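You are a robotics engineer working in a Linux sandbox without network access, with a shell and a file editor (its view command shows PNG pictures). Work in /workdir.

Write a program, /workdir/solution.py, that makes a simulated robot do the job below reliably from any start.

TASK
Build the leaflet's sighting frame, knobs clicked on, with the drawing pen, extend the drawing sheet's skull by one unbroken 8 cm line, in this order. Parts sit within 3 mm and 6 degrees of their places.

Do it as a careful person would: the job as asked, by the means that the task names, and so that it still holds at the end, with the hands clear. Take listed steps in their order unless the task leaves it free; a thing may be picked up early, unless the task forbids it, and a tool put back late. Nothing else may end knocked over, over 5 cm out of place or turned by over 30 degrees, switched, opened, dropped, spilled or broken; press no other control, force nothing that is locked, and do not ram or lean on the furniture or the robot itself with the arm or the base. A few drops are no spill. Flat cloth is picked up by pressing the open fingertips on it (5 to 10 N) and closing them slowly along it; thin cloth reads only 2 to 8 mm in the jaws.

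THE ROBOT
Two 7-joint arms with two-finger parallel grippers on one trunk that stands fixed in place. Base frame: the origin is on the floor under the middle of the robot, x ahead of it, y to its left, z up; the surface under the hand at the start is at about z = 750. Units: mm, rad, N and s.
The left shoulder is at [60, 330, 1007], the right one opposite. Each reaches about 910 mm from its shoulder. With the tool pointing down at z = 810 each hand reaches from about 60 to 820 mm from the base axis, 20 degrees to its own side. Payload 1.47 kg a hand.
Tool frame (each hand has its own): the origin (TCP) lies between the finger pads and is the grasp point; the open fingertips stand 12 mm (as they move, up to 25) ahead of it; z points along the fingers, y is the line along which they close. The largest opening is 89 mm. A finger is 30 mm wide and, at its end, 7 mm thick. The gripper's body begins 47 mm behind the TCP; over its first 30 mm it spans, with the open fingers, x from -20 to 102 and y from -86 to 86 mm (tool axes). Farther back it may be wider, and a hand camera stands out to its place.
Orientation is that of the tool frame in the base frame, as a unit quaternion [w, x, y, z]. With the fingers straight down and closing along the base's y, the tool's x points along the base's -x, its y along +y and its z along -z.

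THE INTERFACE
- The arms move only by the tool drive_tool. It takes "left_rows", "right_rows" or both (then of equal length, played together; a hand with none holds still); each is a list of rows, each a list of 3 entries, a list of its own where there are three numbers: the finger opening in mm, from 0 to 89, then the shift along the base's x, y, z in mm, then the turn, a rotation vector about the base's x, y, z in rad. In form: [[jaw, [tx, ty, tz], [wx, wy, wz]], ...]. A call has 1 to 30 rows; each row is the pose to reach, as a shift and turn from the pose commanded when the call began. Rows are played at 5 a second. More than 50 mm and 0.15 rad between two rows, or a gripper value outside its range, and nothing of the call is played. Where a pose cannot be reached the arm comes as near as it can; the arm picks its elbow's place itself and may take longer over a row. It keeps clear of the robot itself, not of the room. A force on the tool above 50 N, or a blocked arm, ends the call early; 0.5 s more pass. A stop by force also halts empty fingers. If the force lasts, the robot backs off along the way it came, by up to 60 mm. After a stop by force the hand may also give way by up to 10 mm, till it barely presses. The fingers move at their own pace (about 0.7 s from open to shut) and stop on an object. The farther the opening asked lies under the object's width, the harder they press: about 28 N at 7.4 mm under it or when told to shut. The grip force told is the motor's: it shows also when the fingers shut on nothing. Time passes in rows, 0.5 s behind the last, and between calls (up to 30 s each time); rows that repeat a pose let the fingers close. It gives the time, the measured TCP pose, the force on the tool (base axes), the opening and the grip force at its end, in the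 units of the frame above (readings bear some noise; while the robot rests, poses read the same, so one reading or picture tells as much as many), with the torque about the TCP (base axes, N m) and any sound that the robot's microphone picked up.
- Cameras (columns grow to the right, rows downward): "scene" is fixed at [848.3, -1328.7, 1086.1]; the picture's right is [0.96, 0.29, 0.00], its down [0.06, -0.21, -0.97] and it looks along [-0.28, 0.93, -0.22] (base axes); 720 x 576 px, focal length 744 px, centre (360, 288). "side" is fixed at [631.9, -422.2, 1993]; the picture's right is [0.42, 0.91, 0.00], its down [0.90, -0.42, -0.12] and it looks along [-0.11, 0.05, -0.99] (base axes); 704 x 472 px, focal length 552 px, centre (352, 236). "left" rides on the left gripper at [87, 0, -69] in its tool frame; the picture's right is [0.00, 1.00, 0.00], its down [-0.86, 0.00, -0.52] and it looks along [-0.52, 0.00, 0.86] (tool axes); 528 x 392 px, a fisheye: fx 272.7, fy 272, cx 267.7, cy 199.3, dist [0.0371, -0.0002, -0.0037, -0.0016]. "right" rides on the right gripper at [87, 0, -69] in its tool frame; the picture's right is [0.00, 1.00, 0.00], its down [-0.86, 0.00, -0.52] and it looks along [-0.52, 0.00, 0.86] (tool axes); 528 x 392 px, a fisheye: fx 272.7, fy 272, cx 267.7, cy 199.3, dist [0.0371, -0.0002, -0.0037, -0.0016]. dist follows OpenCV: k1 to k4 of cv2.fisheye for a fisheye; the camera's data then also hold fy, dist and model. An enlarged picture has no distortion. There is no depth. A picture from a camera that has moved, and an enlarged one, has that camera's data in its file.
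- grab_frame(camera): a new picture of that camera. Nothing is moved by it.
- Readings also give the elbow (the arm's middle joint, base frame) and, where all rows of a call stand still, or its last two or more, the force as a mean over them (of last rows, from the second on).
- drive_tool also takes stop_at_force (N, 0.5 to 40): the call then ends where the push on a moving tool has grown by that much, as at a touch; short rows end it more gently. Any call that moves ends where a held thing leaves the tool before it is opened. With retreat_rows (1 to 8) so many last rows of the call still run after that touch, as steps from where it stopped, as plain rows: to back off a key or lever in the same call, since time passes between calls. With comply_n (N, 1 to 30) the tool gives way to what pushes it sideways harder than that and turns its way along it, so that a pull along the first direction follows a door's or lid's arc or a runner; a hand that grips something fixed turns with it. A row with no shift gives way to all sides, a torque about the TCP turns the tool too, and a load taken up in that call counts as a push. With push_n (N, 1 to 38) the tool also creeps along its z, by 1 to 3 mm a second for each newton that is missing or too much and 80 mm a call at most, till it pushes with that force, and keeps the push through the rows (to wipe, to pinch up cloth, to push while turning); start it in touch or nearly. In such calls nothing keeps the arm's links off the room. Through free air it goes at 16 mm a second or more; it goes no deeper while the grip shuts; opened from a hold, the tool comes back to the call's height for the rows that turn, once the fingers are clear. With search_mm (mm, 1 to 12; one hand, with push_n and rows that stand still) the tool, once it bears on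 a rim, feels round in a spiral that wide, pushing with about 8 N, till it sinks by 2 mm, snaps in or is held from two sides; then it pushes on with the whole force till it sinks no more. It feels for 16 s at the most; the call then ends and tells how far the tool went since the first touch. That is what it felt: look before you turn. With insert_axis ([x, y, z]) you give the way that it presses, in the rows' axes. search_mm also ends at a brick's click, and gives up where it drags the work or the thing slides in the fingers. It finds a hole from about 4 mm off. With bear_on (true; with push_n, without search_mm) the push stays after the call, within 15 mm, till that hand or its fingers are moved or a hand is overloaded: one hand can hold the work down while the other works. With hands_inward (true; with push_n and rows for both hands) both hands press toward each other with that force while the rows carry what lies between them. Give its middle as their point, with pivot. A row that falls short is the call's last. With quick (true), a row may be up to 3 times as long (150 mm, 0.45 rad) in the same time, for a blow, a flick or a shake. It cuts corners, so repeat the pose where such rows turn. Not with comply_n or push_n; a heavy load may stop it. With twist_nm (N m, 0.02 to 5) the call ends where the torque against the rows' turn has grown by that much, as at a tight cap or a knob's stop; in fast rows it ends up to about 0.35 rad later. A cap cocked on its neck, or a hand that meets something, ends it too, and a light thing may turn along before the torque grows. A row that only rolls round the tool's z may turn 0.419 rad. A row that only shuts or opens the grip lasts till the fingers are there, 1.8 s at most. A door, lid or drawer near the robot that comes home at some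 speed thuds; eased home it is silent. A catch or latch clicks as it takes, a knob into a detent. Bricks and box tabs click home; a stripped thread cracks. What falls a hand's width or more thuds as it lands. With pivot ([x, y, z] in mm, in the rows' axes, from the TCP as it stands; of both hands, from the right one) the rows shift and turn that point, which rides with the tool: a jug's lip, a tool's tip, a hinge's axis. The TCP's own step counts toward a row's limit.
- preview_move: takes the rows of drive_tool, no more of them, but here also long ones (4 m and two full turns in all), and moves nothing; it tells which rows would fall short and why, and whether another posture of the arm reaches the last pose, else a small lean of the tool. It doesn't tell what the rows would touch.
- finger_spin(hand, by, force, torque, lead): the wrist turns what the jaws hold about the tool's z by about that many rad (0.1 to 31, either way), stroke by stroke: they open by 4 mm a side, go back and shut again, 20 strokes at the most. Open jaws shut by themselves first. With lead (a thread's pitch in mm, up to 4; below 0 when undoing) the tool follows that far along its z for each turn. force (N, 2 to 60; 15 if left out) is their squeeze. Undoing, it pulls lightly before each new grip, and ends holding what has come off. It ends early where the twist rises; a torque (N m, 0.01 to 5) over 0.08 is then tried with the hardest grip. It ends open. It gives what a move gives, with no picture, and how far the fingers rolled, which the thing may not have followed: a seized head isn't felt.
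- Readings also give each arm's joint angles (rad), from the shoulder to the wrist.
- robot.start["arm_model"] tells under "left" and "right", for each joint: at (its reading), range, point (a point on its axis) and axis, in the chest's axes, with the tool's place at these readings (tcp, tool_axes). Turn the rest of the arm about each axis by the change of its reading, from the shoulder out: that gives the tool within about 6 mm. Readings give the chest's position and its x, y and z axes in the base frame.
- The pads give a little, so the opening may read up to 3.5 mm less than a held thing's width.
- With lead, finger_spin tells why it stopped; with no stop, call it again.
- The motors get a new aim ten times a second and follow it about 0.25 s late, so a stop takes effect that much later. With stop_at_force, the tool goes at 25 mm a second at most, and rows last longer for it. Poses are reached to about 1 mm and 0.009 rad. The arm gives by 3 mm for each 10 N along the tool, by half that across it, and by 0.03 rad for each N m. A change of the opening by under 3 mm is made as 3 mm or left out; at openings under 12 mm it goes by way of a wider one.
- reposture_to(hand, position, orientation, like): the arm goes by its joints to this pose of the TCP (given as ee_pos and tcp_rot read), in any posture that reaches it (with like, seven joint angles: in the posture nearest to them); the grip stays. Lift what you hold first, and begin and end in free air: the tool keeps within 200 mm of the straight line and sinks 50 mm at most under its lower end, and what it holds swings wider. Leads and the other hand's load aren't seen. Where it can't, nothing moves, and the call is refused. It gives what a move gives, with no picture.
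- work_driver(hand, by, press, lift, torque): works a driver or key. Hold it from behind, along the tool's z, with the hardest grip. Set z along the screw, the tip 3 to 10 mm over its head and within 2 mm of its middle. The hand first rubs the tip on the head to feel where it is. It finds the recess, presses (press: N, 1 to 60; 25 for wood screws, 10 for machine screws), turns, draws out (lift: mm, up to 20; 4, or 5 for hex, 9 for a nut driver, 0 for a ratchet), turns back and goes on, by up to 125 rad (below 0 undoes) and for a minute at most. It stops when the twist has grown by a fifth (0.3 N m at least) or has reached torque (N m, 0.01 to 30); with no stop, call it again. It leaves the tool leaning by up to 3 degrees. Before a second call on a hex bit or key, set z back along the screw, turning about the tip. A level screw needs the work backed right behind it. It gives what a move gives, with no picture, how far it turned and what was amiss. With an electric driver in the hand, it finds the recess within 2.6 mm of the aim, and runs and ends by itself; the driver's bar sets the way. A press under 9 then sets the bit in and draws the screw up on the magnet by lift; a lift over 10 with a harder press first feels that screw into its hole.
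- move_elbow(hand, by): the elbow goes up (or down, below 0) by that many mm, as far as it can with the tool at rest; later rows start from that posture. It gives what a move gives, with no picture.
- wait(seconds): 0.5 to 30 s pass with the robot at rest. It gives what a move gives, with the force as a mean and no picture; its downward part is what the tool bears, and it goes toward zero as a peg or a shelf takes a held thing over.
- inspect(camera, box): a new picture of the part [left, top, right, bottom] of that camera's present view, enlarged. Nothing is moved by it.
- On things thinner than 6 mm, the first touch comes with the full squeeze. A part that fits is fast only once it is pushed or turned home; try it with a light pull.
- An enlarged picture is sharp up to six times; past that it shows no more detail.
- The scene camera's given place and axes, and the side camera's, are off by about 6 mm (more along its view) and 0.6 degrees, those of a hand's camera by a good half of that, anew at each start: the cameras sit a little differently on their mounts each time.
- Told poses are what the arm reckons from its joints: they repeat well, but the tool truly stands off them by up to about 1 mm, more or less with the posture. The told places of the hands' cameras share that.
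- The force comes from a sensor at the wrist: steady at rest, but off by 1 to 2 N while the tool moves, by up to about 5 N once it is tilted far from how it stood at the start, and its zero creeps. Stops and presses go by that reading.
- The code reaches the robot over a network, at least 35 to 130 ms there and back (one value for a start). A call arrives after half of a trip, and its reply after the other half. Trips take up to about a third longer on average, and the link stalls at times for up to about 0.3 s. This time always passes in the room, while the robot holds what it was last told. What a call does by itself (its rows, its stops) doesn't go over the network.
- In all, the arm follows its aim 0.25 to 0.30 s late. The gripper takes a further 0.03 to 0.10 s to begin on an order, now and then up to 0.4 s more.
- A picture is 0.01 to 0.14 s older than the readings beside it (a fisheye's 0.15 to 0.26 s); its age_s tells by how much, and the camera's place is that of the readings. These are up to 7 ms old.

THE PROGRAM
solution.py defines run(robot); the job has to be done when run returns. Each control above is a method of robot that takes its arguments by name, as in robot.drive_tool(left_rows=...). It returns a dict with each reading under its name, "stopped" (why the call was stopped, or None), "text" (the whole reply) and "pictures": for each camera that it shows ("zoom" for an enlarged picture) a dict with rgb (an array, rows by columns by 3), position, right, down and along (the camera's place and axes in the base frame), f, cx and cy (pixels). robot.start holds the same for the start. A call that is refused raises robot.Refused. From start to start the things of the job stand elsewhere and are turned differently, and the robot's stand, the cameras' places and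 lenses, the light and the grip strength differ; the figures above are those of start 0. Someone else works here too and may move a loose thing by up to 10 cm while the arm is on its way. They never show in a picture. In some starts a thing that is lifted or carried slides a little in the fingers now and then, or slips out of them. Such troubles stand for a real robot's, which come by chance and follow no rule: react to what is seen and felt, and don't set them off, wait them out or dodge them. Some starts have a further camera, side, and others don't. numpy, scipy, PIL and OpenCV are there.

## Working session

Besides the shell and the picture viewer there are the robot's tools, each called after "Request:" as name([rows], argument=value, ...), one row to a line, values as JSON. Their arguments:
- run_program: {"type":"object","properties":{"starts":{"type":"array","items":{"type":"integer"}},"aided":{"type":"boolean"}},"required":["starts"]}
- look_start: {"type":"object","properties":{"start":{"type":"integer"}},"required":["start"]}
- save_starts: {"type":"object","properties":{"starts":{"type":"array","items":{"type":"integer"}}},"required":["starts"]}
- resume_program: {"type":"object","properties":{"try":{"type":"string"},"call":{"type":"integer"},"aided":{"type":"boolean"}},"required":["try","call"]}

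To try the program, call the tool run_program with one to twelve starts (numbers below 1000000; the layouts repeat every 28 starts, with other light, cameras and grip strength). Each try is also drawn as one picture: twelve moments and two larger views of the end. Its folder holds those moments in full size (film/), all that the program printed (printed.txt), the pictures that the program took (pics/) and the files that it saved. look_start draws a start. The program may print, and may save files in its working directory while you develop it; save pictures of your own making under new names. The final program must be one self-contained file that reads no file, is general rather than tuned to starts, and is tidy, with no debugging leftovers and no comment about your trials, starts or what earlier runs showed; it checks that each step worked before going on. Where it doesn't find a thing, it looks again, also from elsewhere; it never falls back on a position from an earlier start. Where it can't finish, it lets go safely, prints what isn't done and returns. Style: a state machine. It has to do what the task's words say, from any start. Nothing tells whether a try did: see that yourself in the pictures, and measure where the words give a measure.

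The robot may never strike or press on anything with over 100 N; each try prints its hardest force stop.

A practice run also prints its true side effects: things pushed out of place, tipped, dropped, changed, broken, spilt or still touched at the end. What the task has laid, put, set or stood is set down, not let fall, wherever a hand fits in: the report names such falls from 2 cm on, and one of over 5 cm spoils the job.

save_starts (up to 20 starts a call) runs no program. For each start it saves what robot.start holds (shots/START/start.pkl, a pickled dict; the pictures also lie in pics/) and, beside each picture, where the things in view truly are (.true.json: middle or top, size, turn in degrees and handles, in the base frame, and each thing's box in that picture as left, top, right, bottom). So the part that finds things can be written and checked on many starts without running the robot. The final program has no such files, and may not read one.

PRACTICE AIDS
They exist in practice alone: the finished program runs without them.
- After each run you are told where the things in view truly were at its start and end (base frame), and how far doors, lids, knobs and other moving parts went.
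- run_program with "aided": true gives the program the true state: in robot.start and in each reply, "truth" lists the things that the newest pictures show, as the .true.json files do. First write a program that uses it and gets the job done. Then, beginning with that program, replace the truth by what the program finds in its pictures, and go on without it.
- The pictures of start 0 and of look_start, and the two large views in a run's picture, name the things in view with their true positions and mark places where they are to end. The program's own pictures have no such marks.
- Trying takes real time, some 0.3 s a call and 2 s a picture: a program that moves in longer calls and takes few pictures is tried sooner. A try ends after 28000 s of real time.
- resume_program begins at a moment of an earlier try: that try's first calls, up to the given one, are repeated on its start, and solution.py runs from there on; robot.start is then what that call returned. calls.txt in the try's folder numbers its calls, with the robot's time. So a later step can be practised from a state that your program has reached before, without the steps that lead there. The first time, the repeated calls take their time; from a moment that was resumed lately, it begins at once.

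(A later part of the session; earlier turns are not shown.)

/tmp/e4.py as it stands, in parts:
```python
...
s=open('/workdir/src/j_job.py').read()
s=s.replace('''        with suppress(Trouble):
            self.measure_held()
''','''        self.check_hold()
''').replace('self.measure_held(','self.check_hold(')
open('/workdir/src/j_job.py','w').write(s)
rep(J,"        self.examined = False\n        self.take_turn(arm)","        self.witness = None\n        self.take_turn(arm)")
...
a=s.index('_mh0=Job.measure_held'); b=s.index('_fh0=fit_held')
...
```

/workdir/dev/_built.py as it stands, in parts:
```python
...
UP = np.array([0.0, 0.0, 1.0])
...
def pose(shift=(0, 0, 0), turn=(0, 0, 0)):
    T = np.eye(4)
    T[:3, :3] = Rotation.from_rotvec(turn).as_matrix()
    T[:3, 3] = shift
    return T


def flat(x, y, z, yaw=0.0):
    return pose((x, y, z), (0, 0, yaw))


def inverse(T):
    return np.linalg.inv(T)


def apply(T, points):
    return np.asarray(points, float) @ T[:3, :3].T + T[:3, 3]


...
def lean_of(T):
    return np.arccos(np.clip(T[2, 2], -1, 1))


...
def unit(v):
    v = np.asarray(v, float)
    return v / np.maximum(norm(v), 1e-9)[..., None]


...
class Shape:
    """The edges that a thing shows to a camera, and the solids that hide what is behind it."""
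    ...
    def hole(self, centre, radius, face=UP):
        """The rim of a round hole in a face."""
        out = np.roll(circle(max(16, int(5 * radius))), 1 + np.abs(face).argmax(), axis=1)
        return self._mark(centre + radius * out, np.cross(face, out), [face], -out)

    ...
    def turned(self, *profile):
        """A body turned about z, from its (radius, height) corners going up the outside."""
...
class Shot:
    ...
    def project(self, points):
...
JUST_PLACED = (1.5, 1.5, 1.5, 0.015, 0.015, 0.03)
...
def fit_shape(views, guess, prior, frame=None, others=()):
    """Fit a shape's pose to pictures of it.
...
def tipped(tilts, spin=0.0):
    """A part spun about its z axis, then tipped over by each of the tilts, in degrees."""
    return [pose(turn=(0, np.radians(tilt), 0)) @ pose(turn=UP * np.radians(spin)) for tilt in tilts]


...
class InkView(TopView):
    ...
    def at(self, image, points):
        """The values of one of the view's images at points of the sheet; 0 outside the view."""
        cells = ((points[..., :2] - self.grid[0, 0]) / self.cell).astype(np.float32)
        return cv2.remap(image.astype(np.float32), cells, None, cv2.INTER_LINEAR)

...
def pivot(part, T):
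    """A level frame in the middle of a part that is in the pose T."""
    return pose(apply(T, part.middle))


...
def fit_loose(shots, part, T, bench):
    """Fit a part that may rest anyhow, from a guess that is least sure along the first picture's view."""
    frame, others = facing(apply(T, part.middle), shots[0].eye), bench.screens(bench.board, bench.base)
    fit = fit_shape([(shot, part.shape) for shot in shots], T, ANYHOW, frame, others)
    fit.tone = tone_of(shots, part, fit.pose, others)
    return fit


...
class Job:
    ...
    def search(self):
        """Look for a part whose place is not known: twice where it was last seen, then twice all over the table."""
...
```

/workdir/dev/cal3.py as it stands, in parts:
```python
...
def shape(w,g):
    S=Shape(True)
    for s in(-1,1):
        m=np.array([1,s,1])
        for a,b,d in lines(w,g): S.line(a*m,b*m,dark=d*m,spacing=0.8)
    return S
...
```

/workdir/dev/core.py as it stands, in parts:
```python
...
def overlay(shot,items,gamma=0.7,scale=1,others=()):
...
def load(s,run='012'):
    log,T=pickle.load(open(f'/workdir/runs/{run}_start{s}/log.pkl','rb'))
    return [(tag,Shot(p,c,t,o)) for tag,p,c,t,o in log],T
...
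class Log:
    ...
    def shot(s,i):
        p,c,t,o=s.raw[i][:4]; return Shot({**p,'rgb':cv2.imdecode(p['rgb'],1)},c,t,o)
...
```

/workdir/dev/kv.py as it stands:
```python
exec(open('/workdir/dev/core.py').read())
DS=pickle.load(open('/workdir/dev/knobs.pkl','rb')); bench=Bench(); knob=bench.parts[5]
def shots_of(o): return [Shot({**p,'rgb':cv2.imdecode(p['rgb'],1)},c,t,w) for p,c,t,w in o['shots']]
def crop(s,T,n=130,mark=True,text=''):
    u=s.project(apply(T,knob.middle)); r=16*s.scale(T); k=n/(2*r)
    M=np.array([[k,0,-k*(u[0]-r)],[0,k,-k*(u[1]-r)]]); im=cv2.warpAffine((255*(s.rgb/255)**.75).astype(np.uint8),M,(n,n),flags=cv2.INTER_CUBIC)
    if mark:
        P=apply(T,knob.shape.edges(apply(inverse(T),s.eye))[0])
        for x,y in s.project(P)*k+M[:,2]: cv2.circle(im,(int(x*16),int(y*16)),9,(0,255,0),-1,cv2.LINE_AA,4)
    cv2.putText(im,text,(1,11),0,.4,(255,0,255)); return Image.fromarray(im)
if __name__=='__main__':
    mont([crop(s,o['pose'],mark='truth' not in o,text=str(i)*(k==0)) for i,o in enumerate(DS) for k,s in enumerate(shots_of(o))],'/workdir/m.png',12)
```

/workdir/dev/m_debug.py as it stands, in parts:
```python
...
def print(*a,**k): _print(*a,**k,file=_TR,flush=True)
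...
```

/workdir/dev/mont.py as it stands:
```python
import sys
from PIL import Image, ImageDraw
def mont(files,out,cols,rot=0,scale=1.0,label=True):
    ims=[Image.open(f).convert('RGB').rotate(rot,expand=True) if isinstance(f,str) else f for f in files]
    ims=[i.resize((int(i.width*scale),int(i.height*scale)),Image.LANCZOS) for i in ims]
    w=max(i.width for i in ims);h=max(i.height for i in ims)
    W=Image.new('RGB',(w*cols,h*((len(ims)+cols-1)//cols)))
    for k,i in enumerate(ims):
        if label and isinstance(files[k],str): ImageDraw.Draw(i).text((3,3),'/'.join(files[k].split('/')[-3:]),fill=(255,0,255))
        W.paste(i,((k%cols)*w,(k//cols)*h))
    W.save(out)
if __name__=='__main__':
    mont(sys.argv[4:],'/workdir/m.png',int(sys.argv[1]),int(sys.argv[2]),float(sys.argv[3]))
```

```bash
cd /workdir && dev/pl 052_start109 | awk '{ if (match($0,/@[0-9]+$/)) n=substr($0,RSTART+1)+0; if (n>=262 && n<=275) print }' | cut -c1-170 | head -30; echo; dev/pl 052_start31 | awk '{ if (match($0,/@[0-9]+$/)) n=substr($0,RSTART+1)+0; if (n>=205 && n<=232) print }' | grep -v guess | cut -c1-170 | head -50
```

```text
 == drag knob @264
 265 t504 drive r n2 j0 [0.0 0.0 0.0] -> [498.7 -366.7 867.0] F[0.2 0.1 -0.1] w0.0 g22 
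 266 t505 drive r n2 j0 [-13.9 5.6 -57.0] -> [484.8 -360.9 809.0] F[-0.3 0.6 -0.5] w0.0 g22 
 267 t507 drive r n8 j0 [0.0 0.0 -16.0] {sf: 2} -> [485.7 -361.3 798.1] F[0.1 0.0 0.5] w0.0 g22 STOP 8 (right) FORCE 
 268 t508 drive r n1 j0 [-0.2 0.3 -2.3] -> [485.8 -361.0 798.2] F[-0.6 -0.7 4.1] w0.0 g22 
 269 t511 drive r n14 j0 [38.8 -16.1 0.0] {sf: 12} -> [524.4 -376.9 795.7] F[0.0 -0.1 -0.2] w0.0 g22 
 270 t513 drive r n7 j0 [0.0 0.0 70.0] -> [523.4 -376.5 865.6] F[0.3 0.1 -0.2] w0.0 g22 
 271 t515 drive r n2 j88 [0.0 0.0 0.0] -> [523.5 -376.4 865.7] F[0.2 -0.1 -0.1] w87.6 g0 
 == search knob @271
 272 t517 drive r n9 j88 [-0.9 7.7 23.4] -> [523.4 -369.4 888.8] F[0.3 0.0 -0.4] w87.6 g0 
 274 t520 drive r n8 j88 [0.8 7.3 22.6] -> [524.0 -361.7 911.4] F[-0.1 0.0 -0.3] w87.6 g0 
 275 t522 drive r n8 j88 [1.9 8.2 24.2] -> [526.8 -353.9 936.4] F[0.5 -0.3 -0.2] w87.6 g0 
 277 t526 drive r n8 j88 [2.5 9.5 25.8] -> [527.9 -344.1 961.6] F[0.2 -0.3 0.1] w87.6 g0 
 278 t528 drive r n8 j88 [2.5 10.8 26.6] -> [530.8 -333.5 987.8] F[0.3 -0.1 0.0] w87.6 g0 
 280 t530 drive r n8 j88 [12.1 -1.1 -3.3] -> [543.4 -334.4 984.7] F[0.3 -0.4 -0.2] w87.6 g0 
 281 t533 drive r n8 j88 [13.6 1.5 -2.8] -> [557.0 -333.1 982.8] F[0.5 -0.1 0.4] w87.6 g0 
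 282 t535 drive r n7 j88 [13.4 2.5 -1.3] -> [570.1 -330.9 981.6] F[0.1 -0.3 0.4] w87.6 g0 
 283 t537 drive r n7 j88 [12.5 2.5 0.2] -> [582.1 -328.3 981.6] F[0.1 -0.1 -0.2] w87.6 g0 
 guess#61 r150 ev=0.68 s=0.68 v=1.0 tone=0.88 at=[490.8 -363.5 760.3] tilt=7 true [490.0, -362.0, 759.0] tilt 85
 285 t542 drive r n8 j88 [-18.7 -4.5 -35.0] -> [564.0 -332.9 946.4] F[0.1 0.2 0.3] w87.6 g0 
 286 t544 drive r n8 j88 [-21.8 -0.5 -32.6] -> [542.1 -332.8 913.4] F[0.3 -0.1 -0.1] w87.6 g0 
 287 t546 drive r n7 j88 [-23.2 5.0 -28.4] -> [518.6 -328.7 885.1] F[0.2 -0.4 0.0] w87.6 g0 
 288 t548 drive r n7 j88 [-26.3 10.2 -26.5] -> [492.5 -318.2 858.6] F[0.3 -0.2 -0.1] w87.6 g0 
 290 t551 drive r n9 j88 [14.6 -11.9 3.3] -> [506.9 -330.0 861.8] F[0.1 -0.3 -0.2] w87.6 g0 
 fit#62 knob s=0.57/1.0 d=[-0.0 0.1 0.0] r=[-1 -3 -10] at=[500.0 -364.4 759.7]
 guess#63 r12 ev=0.58 s=0.58 v=1.0 tone=0.98 at=[490.2 -362.6 760.7] tilt=84 true [490.0, -362.0, 759.0] tilt 85

 == take_stock knob @217
 == choose knob @217
 way seat right cost 3.6 lean 0.85 from [488 -169 769] tilt 146 to [322 -274 906] 9s
 == approach knob @217
 218 t422 drive r n6 j28 [-33.2 -23.2 -37.0] -> [446.2 -192.7 829.3] F[0.0 0.0 0.2] w28.1 g0 
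 219 t423 drive r n6 j28 [32.1 -19.7 6.3] -> [478.3 -213.0 835.7] F[0.3 0.1 0.4] w28.1 g0 
 220 t425 drive r n2 j88 [0.0 0.0 0.0] -> [478.3 -212.9 835.9] F[0.3 0.0 0.5] w88.0 g0 
 fit#45 knob s=0.58/1.0 d=[-0.3 0.3 -0.3] r=[-14 -0 8] at=[487.4 -168.6 768.5]
 == grasp knob @221
 222 t427 drive r n2 j28 [0.0 0.0 0.0] -> [478.3 -212.9 835.9] F[0.2 0.2 0.6] w27.5 g0 
 223 t428 drive r n1 j28 [-0.0 0.9 -29.8] -> [478.4 -212.0 806.3] F[0.5 -0.1 0.7] w27.5 g0 
 224 t430 drive r n5 j28 [6.2 29.0 -26.8] {sf: 4} -> [484.4 -183.0 779.1] F[0.2 0.0 0.7] w27.5 g0 
 225 t431 drive r n2 j0 [0.0 0.0 0.0] -> [484.3 -182.9 779.0] F[0.2 -0.1 0.8] w19.3 g28 
 == lift knob @225
 226 t433 drive r n3 j0 [0.0 0.0 30.0] -> [484.0 -182.9 808.6] F[0.1 0.3 0.1] w19.3 g28 
 == use knob @226
 == carry knob @226
 227 t435 drive r n5 j0 [-0.0 0.0 140.0] -> [484.4 -183.0 949.8] F[0.3 0.0 0.5] w0.0 g23 STOP 5 (right) the held thing left the tool {'heard': 'thud'}
 !! TROUBLE the knob slipped out of the fingers
Setback: the knob slipped out of the fingers
 == recover knob @227
 228 t436 drive r n2 j8 [0.0 0.0 0.0] -> [484.5 -183.2 949.7] F[0.1 0.0 0.5] w7.9 g0 
 229 t438 drive r n6 j8 [0.0 0.0 60.0] -> [484.6 -182.9 1010.0] F[0.1 -0.1 0.3] w7.9 g0 
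 230 t440 drive r n2 j88 [0.0 0.0 0.0] -> [484.5 -182.5 1009.8] F[0.2 0.1 0.4] w87.7 g0 
 == survey knob @230
 231 t442 drive r n9 j88 [-52.5 18.6 32.9] -> [431.6 -163.8 1042.2] F[0.1 0.2 0.3] w87.7 g0 
 232 t444 drive r n8 j88 [-32.1 -55.9 47.2] -> [399.7 -220.4 1090.1] F[0.2 0.3 -0.1] w87.7 g0 
 234 t447 drive l n9 j89 [91.3 -35.3 -9.7] -> [241.9 664.6 1140.3] F[-0.3 -0.7 -0.2] w88.7 g0 
 235 t450 drive l n9 j89 [79.1 -57.6 -9.3] -> [320.9 606.8 1130.8] F[-0.6 -0.2 0.3] w88.7 g0 
 236 t452 drive l n9 j89 [63.3 -78.9 -9.3] -> [383.7 528.3 1122.0] F[-0.5 -0.2 0.0] w88.7 g0 
 237 t455 drive l n9 j89 [39.1 -89.5 -8.7] -> [423.0 438.0 1112.8] F[-0.4 0.1 0.4] w88.7 g0 
 238 t457 drive l n9 j89 [14.8 -99.7 -8.7] -> [437.6 338.5 1104.7] F[-0.6 -0.3 0.4] w88.7 g0 
 239 t460 drive l n8 j89 [-9.0 -86.8 -7.2] -> [428.6 251.8 1097.1] F[-0.3 -0.4 0.2] w88.7 g0 
 241 t463 drive l n8 j89 [-28.7 -82.2 -7.0] -> [399.9 169.8 1090.0] F[-0.5 -0.5 0.7] w88.7 g0 
```

```bash
cd /workdir && export OMP_NUM_THREADS=1 OPENBLAS_NUM_THREADS=1 && cat > dev/kds2.py <<'EOF'
# close search pairs of the knob practice runs, with the true tilt -> dev/knobs2.pkl
exec(open('/workdir/dev/core.py').read())
import re
out=[]
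for d in sorted(glob.glob('/workdir/runs/05[0-9]*')):
    if not os.path.exists(d+'/trace.txt') or not os.path.exists(d+'/log.pkl'): continue
    t=open(d+'/trace.txt').read(); run=os.path.basename(d); L=Log(run); seen={}
    for m in re.finditer(r'guess#(\d+) r12 ev=([\d.]+) .*?at=\[([^\]]*)\] tilt=(\d+) (true \[([^\]]*)\] tilt (\d+))?',t):
        i=int(m.group(1))
        if i>=len(L.fits) or L.fits[i]['name']!='knob' or float(m.group(2))<0.35: continue
        f=L.fits[i]
        if m.group(5): true=int(m.group(7)); at=eval(m.group(6))
        else:
            n=re.search(r'HELD \w+ .*?tilt (\d+)',t[m.end():]); at=[float(x) for x in m.group(3).split()]
            if not n or int(m.group(4))>5: continue
            true=int(n.group(1))
        if 770<at[2]<778: continue
        key=(round(at[0]/6),round(at[1]/6),round(true/10)); seen[key]=seen.get(key,0)+1
        if seen[key]>2: continue
        out.append(dict(kind='loose',run=run,i=i,shots=[L.raw[k][:4] for k in f['shots']],pose=f['pose'],truth=dict(tilt=true,centre=at)))
pickle.dump(out,open('/workdir/dev/knobs2.pkl','wb'))
print(len(out)); print([(k,o['run'][:3]+o['run'][9:],round(np.degrees(lean_of(o['pose']))),o['truth']['tilt']) for k,o in enumerate(out)])
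EOF
python dev/kds2.py; cat dev/kt.py; python - <<'EOF'
import pickle
DS=pickle.load(open('/workdir/dev/knobs.pkl','rb'))
print([(i,o['kind'][0],o.get('truth',{}).get('tilt')) for i,o in enumerate(DS)])
EOF
```

```text
50
[(0, '05131', 83, 84), (1, '052109', 0, 179), (2, '052109', 84, 84), (3, '052109', 84, 84), (4, '052109', 84, 84), (5, '052109', 84, 84), (6, '052109', 84, 85), (7, '052109', 85, 85), (8, '052109', 85, 85), (9, '052109', 84, 85), (10, '05231', 84, 85), (11, '05231', 85, 85), (12, '05231', 0, 0), (13, '05231', 0, 0), (14, '05231', 84, 84), (15, '05231', 146, 145), (16, '05231', 85, 85), (17, '05231', 85, 84), (18, '0524', 84, 84), (19, '0524', 83, 84), (20, '05247', 84, 84), (21, '05247', 83, 84), (22, '05247', 85, 84), (23, '05247', 84, 84), (24, '05247', 146, 145), (25, '05247', 84, 84), (26, '05247', 83, 84), (27, '05247', 83, 84), (28, '05247', 146, 145), (29, '05247', 84, 84), (30, '05247', 85, 84), (31, '05247', 1, 0), (32, '05247', 0, 0), (33, '05276', 1, 180), (34, '05276', 106, 101), (35, '05276', 106, 101), (36, '05276', 106, 106), (37, '05276', 106, 106), (38, '05276', 146, 145), (39, '05276', 85, 84), (40, '05276', 0, 180), (41, '05276', 84, 84), (42, '05276', 84, 84), (43, '05276', 84, 84), (44, '05276', 84, 84), (45, '05276', 107, 106), (46, '05276', 107, 106), (47, '05276', 0, 180), (48, '05276', 107, 106), (49, '05276', 84, 85)]
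exec(open('/workdir/dev/kv.py').read().split("if __name__")[0])
def tumbled(part,T,n=12):
    c=apply(T,part.middle); out=[]
    for rest in (*part.rests,*part.leans):
        for yaw in np.arange(0,2*np.pi,7 if abs(rest[2,2])>.99 else 2*np.pi/n):
            out.append(flat(*c,yaw)@rest@pose(-part.middle))
    return out
if __name__=='__main__':
    R={}
    for i,o in enumerate(DS):
        if o['kind'] not in ('loose','wide') or i%2!=int(sys.argv[1]): continue
        sh=shots_of(o); t=time.time()
        fits=sorted((fit_loose(sh,knob,T,bench) for T in tumbled(knob,o['pose'])),key=lambda f:-f.support)
        d=[]
        for f in fits:
            if all(f.pose[:3,2]@g.pose[:3,2]<.87 for g in d): d.append(f)
        R[i]=[(f.pose,f.support,f.evidence) for f in fits]
        print(i,o['kind'],o.get('truth',{}).get('tilt'),' '.join(f'{np.degrees(lean_of(f.pose)):.0f}:{f.support:.2f}' for f in d[:4]),f'{time.time()-t:.0f}s')
    pickle.dump(R,open(f'/tmp/kt{sys.argv[1]}.pkl','wb'))
[(0, 'l', None), (1, 'l', None), (2, 'l', None), (3, 'l', None), (4, 'l', None), (5, 'l', None), (6, 'l', None), (7, 'l', None), (8, 'l', None), (9, 'l', None), (10, 'l', None), (11, 'l', None), (12, 'l', None), (13, 'h', None), (14, 'h', None), (15, 'h', None), (16, 'l', None), (17, 'h', None), (18, 'l', None), (19, 'l', None), (20, 'l', None), (21, 'l', None), (22, 'l', None), (23, 'l', None), (24, 'h', None), (25, 'n', None), (26, 'n', None), (27, 'n', None), (28, 'n', None), (29, 'n', None), (30, 'n', None), (31, 'n', None), (32, 'n', None), (33, 'w', 85), (34, 'w', 85), (35, 'w', 84), (36, 'w', 85), (37, 'w', 84), (38, 'w', 0), (39, 'w', 0), (40, 'w', 84), (41, 'w', 85), (42, 'w', 84), (43, 'w', 0), (44, 'w', 0), (45, 'w', 0), (46, 'w', 84), (47, 'w', 180), (48, 'w', 0), (49, 'w', 0), (50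, 'w', 0), (51, 'w', 180)]
```

```bash
cd /workdir && export OMP_NUM_THREADS=1 OPENBLAS_NUM_THREADS=1 && rm -f m.png && cat > dev/kv2.py <<'EOF'
exec(open('/workdir/dev/kv.py').read().split("if __name__")[0])
D2=pickle.load(open('/workdir/dev/knobs2.pkl','rb'))
TRUE={0:107,16:107,25:107,**{i:0 for i in range(5,13)}}
ALL=[dict(o,id=f'a{i}',true=TRUE.get(i,o.get('truth',{}).get('tilt',84))) for i,o in enumerate(DS) if o['kind']!='held']+[dict(o,id=f'b{i}',true=o['truth']['tilt']) for i,o in enumerate(D2)]
if __name__=='__main__':
    S=[o for o in ALL if o['true']>170]+[o for o in ALL if o['true']<5 and o['kind']=='loose']
    mont([crop(s,o['pose'],n=170,mark=False,text=f"{o['id']} {o['true']} {np.degrees(np.arccos(unit(s.eye-o['pose'][:3,3])[2])):.0f}") for o in S for k,s in enumerate(shots_of(o))],'/workdir/m.png',6)
EOF
python dev/kv2.py
```

```text
(no output)
```

View /workdir/m.png

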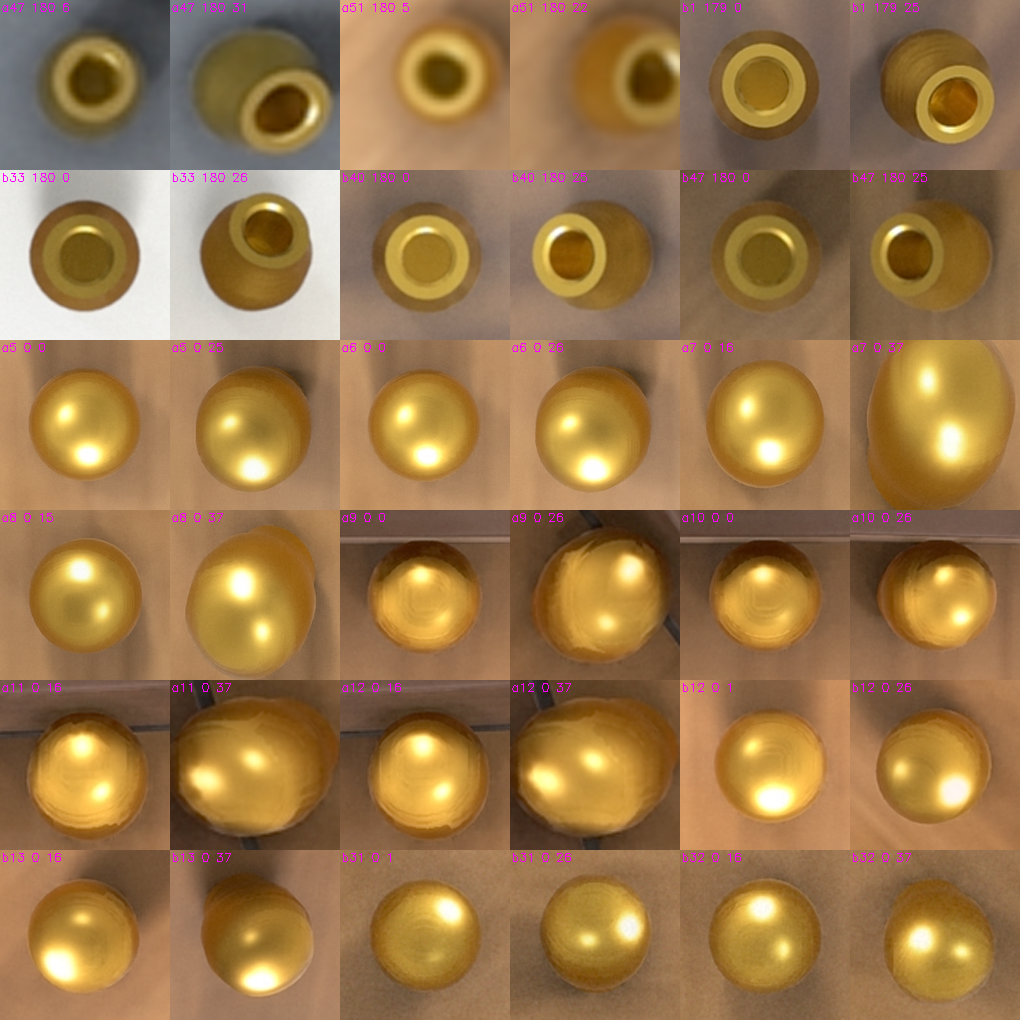

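```bash
cd /workdir && export OMP_NUM_THREADS=1 OPENBLAS_NUM_THREADS=1 && cat src/c_fit.py | sed -n 60,236p; sed -n 1,143p src/b_shapes.py | grep -n 'def turned' -A 22;  sed -n 1,143p src/b_shapes.py | grep -n 'def hole' -A 8
```

```text
        return found.reshape(*pixels.shape[:-1], -1)

    def sees_pixels(self, pixels):
        """Which pixels are in the picture and show something other than the hand."""
        mask = np.ones(self.rgb.shape[:2], np.float32)
        for low, high in finger_blocks(self.opening).boxes:
            corners = np.stack(np.meshgrid(*np.linspace(low, high, 4).T), -1).reshape(-1, 3)
            outline = np.clip(self.project(apply(self.tool, corners)), -9999, 9999).astype(np.int32)
            cv2.fillConvexPoly(mask, cv2.convexHull(outline), 0)
        return self.inside(pixels) & (self.sample(pixels, mask)[..., 0] > 0.99)

    def sees(self, points, others=()):
        """Which points are in the picture and hidden neither by the hand nor by `others`."""
        seen = self.inside(self.project(points))
        for T, shape in [(self.tool, finger_blocks(self.opening)), *others]:
            back = inverse(T)
            seen &= ~shape.hides(apply(back, points), apply(back, self.eye))
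        return seen


# ---------------------------------------------------------------------------- edge fitting

GOOD_FIT, SURE_FIT = 0.4, 0.5

# How far a pose may be off, along and about the axes, when it is fitted anew.
ON_A_TOP = (3, 3, 0.5, 0.002, 0.002, 0.03)
AS_IT_WAS = (2, 2, 0.2, 0.001, 0.001, 0.015)
IN_A_SLOT = (2, 2, 0.3, 0.025, 0.005, 0.02)
STANDING_FREE = (5, 5, 0.3, 0, 0, 0)
LYING = (2, 2, 0.5, 0.01, 0.01, 0.02)
JUST_PLACED = (1.5, 1.5, 1.5, 0.015, 0.015, 0.03)
LEANING = (1, 1, 0.3, 0.003, 0.003, 0.01)
ANYHOW = (2.5, 2.5, 8, 0.1, 0.1, 0.05)
IN_THE_JAWS = (1.5, 0.15, 3, 0.0012, 0.02, 0.0012)
SWUNG = (3, 0.3, 3, 0.003, 0.04, 0.003)
PRISED = (2, 0.2, 2, 0.05, 0.02, 0.05)
SLID_DOWN = (0.2, 0.15, 3, 0.0012, 0.004, 0.0012)


class EdgeProfiles:
    """Brightness steps across a shape's expected edges, in a set of pictures."""

    SMOOTH = 1.0         # px
    WEAKEST = 1.6        # grey levels per px

    def __init__(self, views, T, frame, spread, others):
        rows = [self._locate(shot, shape, T, frame, others) for shot, shape in views]
        self.count = sum(len(row[0]) for row in rows)
        self.in_view = np.mean([row[4] for row in rows])
        if self.count < 8:
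            return
        self.slope = np.vstack([row[3] for row in rows])
        self.half = int(np.clip(3 * np.percentile(norm(self.slope * spread), 90), 8, 130))
        steps = [self._steps(shot, shot.hues if shape.vivid and shot.scale(T) < 2.5 else shot.smooth, *row[:3])
                 for (shot, shape), row in zip(views, rows) if len(row[0])]
        self._find_peaks(np.vstack(steps))

    @staticmethod
    def _locate(shot, shape, T, frame, others):
        """Pixels, normals, polarity and pose derivative of the edge points in view, and their share."""
        points, along, dark = shape.edges(apply(inverse(T), shot.eye))
        points, along, dark = apply(T, points), along @ T[:3, :3].T, dark @ T[:3, :3].T
        pixels = shot.project(points)
        tangent = shot.project(points + 0.05 * along) - pixels
        scale = shot.picture['f'] / norm(points - shot.eye)
        seen = shot.inside(pixels, 6) if shape.on_hand else shot.sees(points, others)
        keep = seen & (norm(tangent) > 0.01 * scale)
        points, pixels, dark = points[keep], pixels[keep], dark[keep]
        normal = unit(tangent[keep]) @ [[0, 1], [-1, 0]]

        def across(step):
            return np.sum((shot.project(points + 0.01 * step) - pixels) * normal, axis=1) * 100

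        axes = frame[:3, :3].T
        slope = [across(axis) for axis in axes]
        slope += [100 * across(np.cross(axis, points - frame[:3, 3]) / 100) for axis in axes]
        return pixels, normal, np.sign(across(dark)), np.column_stack(slope), seen.sum() / max(1, len(seen))

    def _steps(self, shot, image, pixels, normal, polarity):
        offsets = np.arange(-self.half, self.half + 1)
        line = pixels[:, None] + normal[:, None] * offsets[:, None]
        tangent = (normal @ [[0, -1], [1, 0]])[:, None]
        colours = np.mean([shot.sample(line + k * tangent, image) for k in (-3, -1.5, 0, 1.5, 3)], 0)
        change = gaussian_filter1d(colours, self.SMOOTH, axis=1, order=1)
        steps = norm(change) / np.sqrt(3)
        steps[change.sum(2) * polarity[:, None] > 0] = 0
        return steps * shot.inside(line)

    def _find_peaks(self, steps):
        """For every place on every profile: where the nearest step is, and how clear."""
        left, mid, right = steps[:, :-2], steps[:, 1:-1], steps[:, 2:]
        rival = cv2.dilate(steps.astype(np.float32), np.ones((1, 9)))[:, 1:-1]
        peak = (mid > left) & (mid >= right) & (mid > self.WEAKEST) & (mid > 0.5 * rival)
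        index = np.arange(mid.shape[1])
        exact = index + 0.5 * (left - right) / np.minimum(left - 2 * mid + right, -1e-6)
        before = np.maximum.accumulate(np.where(peak, index, -999), axis=1)
        after = np.minimum.accumulate(np.where(peak, index, 999)[:, ::-1], axis=1)[:, ::-1]
        nearest = np.where(index - before < after - index, before, after)
        none = np.abs(nearest) == 999
        nearest[none] = 0
        self.offset = np.take_along_axis(exact, nearest, 1) - (self.half - 1)
        height = np.take_along_axis(mid, nearest, 1)
        self.clarity = np.where(none, 0, height / (height + 2.0))

    def match(self, moves, width):
        """Target offsets and their weights, for each of several trial moves of the shape."""
        expected = moves @ self.slope.T
        column = np.clip(np.rint(expected).astype(int) + self.half - 1, 0, 2 * self.half - 2)
        row = np.arange(self.count)
        target = self.offset[row, column]
        return target, self.clarity[row, column] * np.exp(-0.5 * ((target - expected) / width) ** 2)

    def solve(self, spread, prior, so_far):
        """The best move within `spread`, and how well each edge point supports it, from 0 to 1."""
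        def merit(moves, width):
            support = self.match(moves, width)[1].mean(1)
            return support - 0.004 * np.sum(((moves + so_far) / prior) ** 2, axis=1)

        moves = np.random.default_rng(0).normal(size=(2500, 6)) * spread * 1.2
        moves[0] = 0
        width = max(2.0, self.half / 16)
        moves = moves[np.r_[0, np.argsort(-merit(moves, width))[:40]]]
        trust = min(1.0, 60 / self.count)
        for width in np.geomspace(1.5 * width, 1.2, 12):
            target, weight = self.match(moves, width)
            weight *= trust * 2 / width ** 2
            system = np.einsum('mn,ni,nj->mij', weight, self.slope, self.slope, optimize=True)
            system += np.diag(prior ** -2.0)
            pull = (weight * target) @ self.slope - so_far / prior ** 2
            moves = np.linalg.solve(system, pull[..., None])[..., 0]
        best = np.argmax(merit(moves, 1.5))
        return moves[best], self.match(moves[best:best + 1], 1.5)[1][0]

    def weakest(self, support):
        """The support of the edges that fix the shape's place in the direction that is least sure."""
        slope = self.slope[:, :3]
        return eigvalsh((slope.T * support) @ slope, slope.T @ slope + 1e-6 * np.eye(3))[0]


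@dataclass
class Fit:
    pose: np.ndarray
    support: float = 0.0
    weakest: float = 0.0
    in_view: float = 0.0
    tone: float = 1.0               # how well the colour matches

    @property
    def evidence(self):
        """The support, discounted where it is one-sided, much of the shape is hidden or its colour is wrong."""
        return min(self.support, 1.6 * self.weakest) * min(1.0, self.in_view / 0.7) * min(1.0, 0.3 + self.tone)


def fit_shape(views, guess, prior, frame=None, others=()):
    """Fit a shape's pose to pictures of it.

    `views` lists (shot, shape), with None for a shot that could not be had.  `prior` is how far the guess may be
    off along and about the axes of `frame` (the guess's own by default).  `others` lists (pose, shape) of things
    in the way.
    """
    views = [(shot, shape) for shot, shape in views if shot]
    if not views:
        return Fit(guess)
    frame = guess if frame is None else frame
    prior = np.maximum(np.asarray(prior, float), 1e-5)
    total, found = np.zeros(6), Fit(guess)
    for share in (1.0, 0.25, 0.05):
        profiles = EdgeProfiles(views, found.pose, frame, prior * share, others)
        if profiles.count < 8:
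            return Fit(guess)
        move, support = profiles.solve(prior * share, prior, total)
        total += move
        found = Fit(frame @ pose(move[:3], move[3:]) @ inverse(frame) @ found.pose, support.mean(),
                    profiles.weakest(support), profiles.in_view)
    return found


53:    def turned(self, *profile):
54-        """A body turned about z, from its (radius, height) corners going up the outside."""
55-        corners = np.array(profile, float)
56-        normals = unit(np.diff(corners, axis=0) @ [[0, -1], [1, 0]])
57-        for (radius, z), pair in zip(corners[1:], zip(normals, normals[1:])):
58-            out = circle(max(16, int(5 * radius)))
59-            self._mark(radius * out + z * UP, np.cross(UP, out), [n[0] * out + n[1] * UP for n in pair],
60-                       sharp=pair[0] @ pair[1] < 0.75)
61-        for a, b, normal in zip(corners, corners[1:], normals):
62-            if normal[0] > 0.05:
63-                self.cones.append((a, b, normal))
64-                cuts = np.linspace(a, b, 2 + int(abs(a[0] - b[0])))
65-                self.drums += [(min(p[0], q[0]), p[1], q[1]) for p, q in zip(cuts, cuts[1:])]
66-        return self
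67-
68-    @property
69-    def points(self):
70-        return np.concatenate(self.marks)[:, 0]
71-
72-    def edges(self, eye):
73-        """Points, directions and dark sides of the edges visible from `eye`."""
74-        marks = np.concatenate(self.marks)
75-        facing = np.einsum('nfi,ni->nf', marks[:, 3:5], unit(eye - marks[:, 0]))
25:    def hole(self, centre, radius, face=UP):
26-        """The rim of a round hole in a face."""
27-        out = np.roll(circle(max(16, int(5 * radius))), 1 + np.abs(face).argmax(), axis=1)
28-        return self._mark(centre + radius * out, np.cross(face, out), [face], -out)
29-
30-    def block(self, low, high):
31-        self.boxes.append((low, high))
32-        return self
33-
```

```bash
cd /workdir && export OMP_NUM_THREADS=1 OPENBLAS_NUM_THREADS=1 && cat > dev/k180.py <<'EOF'
exec(open('/workdir/dev/kv2.py').read().rsplit("if __name__",1)[0])
for o in ALL:
    if 5<o['true']<170: continue
    sh=shots_of(o); c=apply(o['pose'],knob.holds[0]); r=[]
    for rest in tipped((0,180)):
        T=flat(*c)@rest@inverse(pose(knob.holds[0]))
        f=fit_shape([(s,knob.shape) for s in sh],T,JUST_PLACED,pivot(knob,T)); g=fit_loose(sh,knob,T,bench); r.append(f'{f.support:.2f}/{f.weakest:.2f} loose {g.support:.2f}/{np.degrees(lean_of(g.pose)):.0f}')
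    print(o['id'],o['kind'],o['true'],' | '.join(r))
EOF
python dev/k180.py
```

```text
a5 loose 0 0.57/0.49 loose 0.57/1 | 0.37/0.20 loose 0.38/179
a6 loose 0 0.58/0.49 loose 0.58/1 | 0.38/0.21 loose 0.38/178
a7 loose 0 0.53/0.47 loose 0.53/0 | 0.31/0.19 loose 0.34/171
a8 loose 0 0.53/0.45 loose 0.53/1 | 0.31/0.23 loose 0.34/177
a9 loose 0 0.42/0.31 loose 0.47/11 | 0.42/0.23 loose 0.42/176
a10 loose 0 0.52/0.41 loose 0.53/2 | 0.45/0.36 loose 0.47/178
a11 loose 0 0.52/0.43 loose 0.54/7 | 0.31/0.17 loose 0.38/163
a12 loose 0 0.55/0.50 loose 0.56/2 | 0.30/0.26 loose 0.37/172
a38 wide 0 0.73/0.60 loose 0.79/7 | 0.56/0.52 loose 0.59/173
a39 wide 0 0.68/0.61 loose 0.74/13 | 0.47/0.40 loose 0.50/174
a43 wide 0 0.69/0.67 loose 0.74/10 | 0.50/0.43 loose 0.50/179
a44 wide 0 0.65/0.57 loose 0.71/10 | 0.47/0.42 loose 0.49/178
a45 wide 0 0.58/0.39 loose 0.64/11 | 0.40/0.21 loose 0.52/163
a47 wide 180 0.63/0.56 loose 0.65/8 | 0.58/0.55 loose 0.58/175
a48 wide 0 0.70/0.63 loose 0.73/9 | 0.47/0.42 loose 0.49/174
a49 wide 0 0.60/0.57 loose 0.63/9 | 0.47/0.40 loose 0.47/178
a50 wide 0 0.64/0.55 loose 0.70/11 | 0.43/0.39 loose 0.48/173
a51 wide 180 0.59/0.51 loose 0.59/5 | 0.48/0.43 loose 0.48/177
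b1 loose 179 0.54/0.52 loose 0.57/6 | 0.73/0.67 loose 0.73/179
b12 loose 0 0.44/0.33 loose 0.45/2 | 0.36/0.28 loose 0.39/173
b13 loose 0 0.52/0.41 loose 0.51/0 | 0.35/0.27 loose 0.38/175
b31 loose 0 0.50/0.38 loose 0.48/2 | 0.45/0.38 loose 0.46/179
b32 loose 0 0.51/0.43 loose 0.51/2 | 0.41/0.36 loose 0.42/175
b33 loose 180 0.78/0.75 loose 0.78/3 | 0.73/0.72 loose 0.74/179
b40 loose 180 0.56/0.51 loose 0.56/5 | 0.70/0.65 loose 0.70/179
b47 loose 180 0.47/0.43 loose 0.48/1 | 0.63/0.60 loose 0.63/179
```

```bash
cd /workdir && export OMP_NUM_THREADS=1 OPENBLAS_NUM_THREADS=1 && cat > dev/k180.py <<'EOF'
exec(open('/workdir/dev/kv2.py').read().rsplit("if __name__",1)[0])
collar=Shape().hole((0, 0, 0), 4.4, -UP).turned((0,0),(7,0),(7,0.1))
R={}
for o in ALL:
    sh=shots_of(o); c=apply(o['pose'],knob.holds[0])
    T=flat(*c)@tipped((180,))[0]@inverse(pose(knob.holds[0]))
    f=fit_shape([(s,collar) for s in sh],T,JUST_PLACED,pivot(knob,T)); g=fit_shape([(s,knob.shape) for s in sh],T,JUST_PLACED,pivot(knob,T))
    R.setdefault((o['kind'],min((0,84,107,146,180),key=lambda t:abs(t-o['true']))),[]).append((round(f.support,2),round(f.weakest,2),round(g.support,2),round(g.weakest,2)))
for k in sorted(R): a=np.array(R[k]); print(k,len(a),a.min(0),a.max(0))
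EOF
python dev/k180.py
```

```text
('loose', 0) 12 [0.22 0.17 0.3  0.17] [0.41 0.37 0.45 0.38]
('loose', 84) 41 [0.16 0.12 0.22 0.12] [0.38 0.33 0.39 0.3 ]
('loose', 107) 9 [0.23 0.17 0.29 0.16] [0.37 0.33 0.41 0.29]
('loose', 146) 4 [0.25 0.18 0.27 0.22] [0.5  0.42 0.3  0.26]
('loose', 180) 4 [0.65 0.62 0.63 0.6 ] [0.76 0.73 0.73 0.72]
('near', 84) 7 [0.19 0.1  0.25 0.12] [0.27 0.21 0.35 0.24]
('near', 107) 1 [0.2  0.17 0.25 0.22] [0.2  0.17 0.25 0.22]
('wide', 0) 8 [0.36 0.24 0.4  0.21] [0.5  0.43 0.56 0.52]
('wide', 84) 9 [0.33 0.27 0.41 0.29] [0.49 0.43 0.48 0.44]
('wide', 180) 2 [0.5  0.4  0.48 0.43] [0.78 0.65 0.58 0.55]
```

```bash
cd /workdir && export OMP_NUM_THREADS=1 OPENBLAS_NUM_THREADS=1 && rm -f m.png && cat > /tmp/v.py <<'EOF'
exec(open('/workdir/dev/core.py').read())
ims=[]
for run,i in (('052_start109',63),('052_start76',43),('052_start47',56),('052_start76',92),('052_start47',60),('052_start47',204)):
    L=Log(run); f=L.fits[i]; s=L.shot(f['shots'][0]); im=overlay(s,[(f['pose'],L.shape['knob'],(0,255,0))],0.7,0.9)
    d=ImageDraw.Draw(im); c=f['pose'][:3,3]; 
    for a,n in (((30,0,0),'x'),((0,30,0),'y')): d.text(tuple(s.project(c+a)*.9),n,fill=(255,0,255))
    d.text((3,3),f'{run} {i}',fill=(255,0,255)); ims.append(im)
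mont(ims,'/workdir/m.png',3)
EOF
python /tmp/v.py
```

```text
(no output)
```

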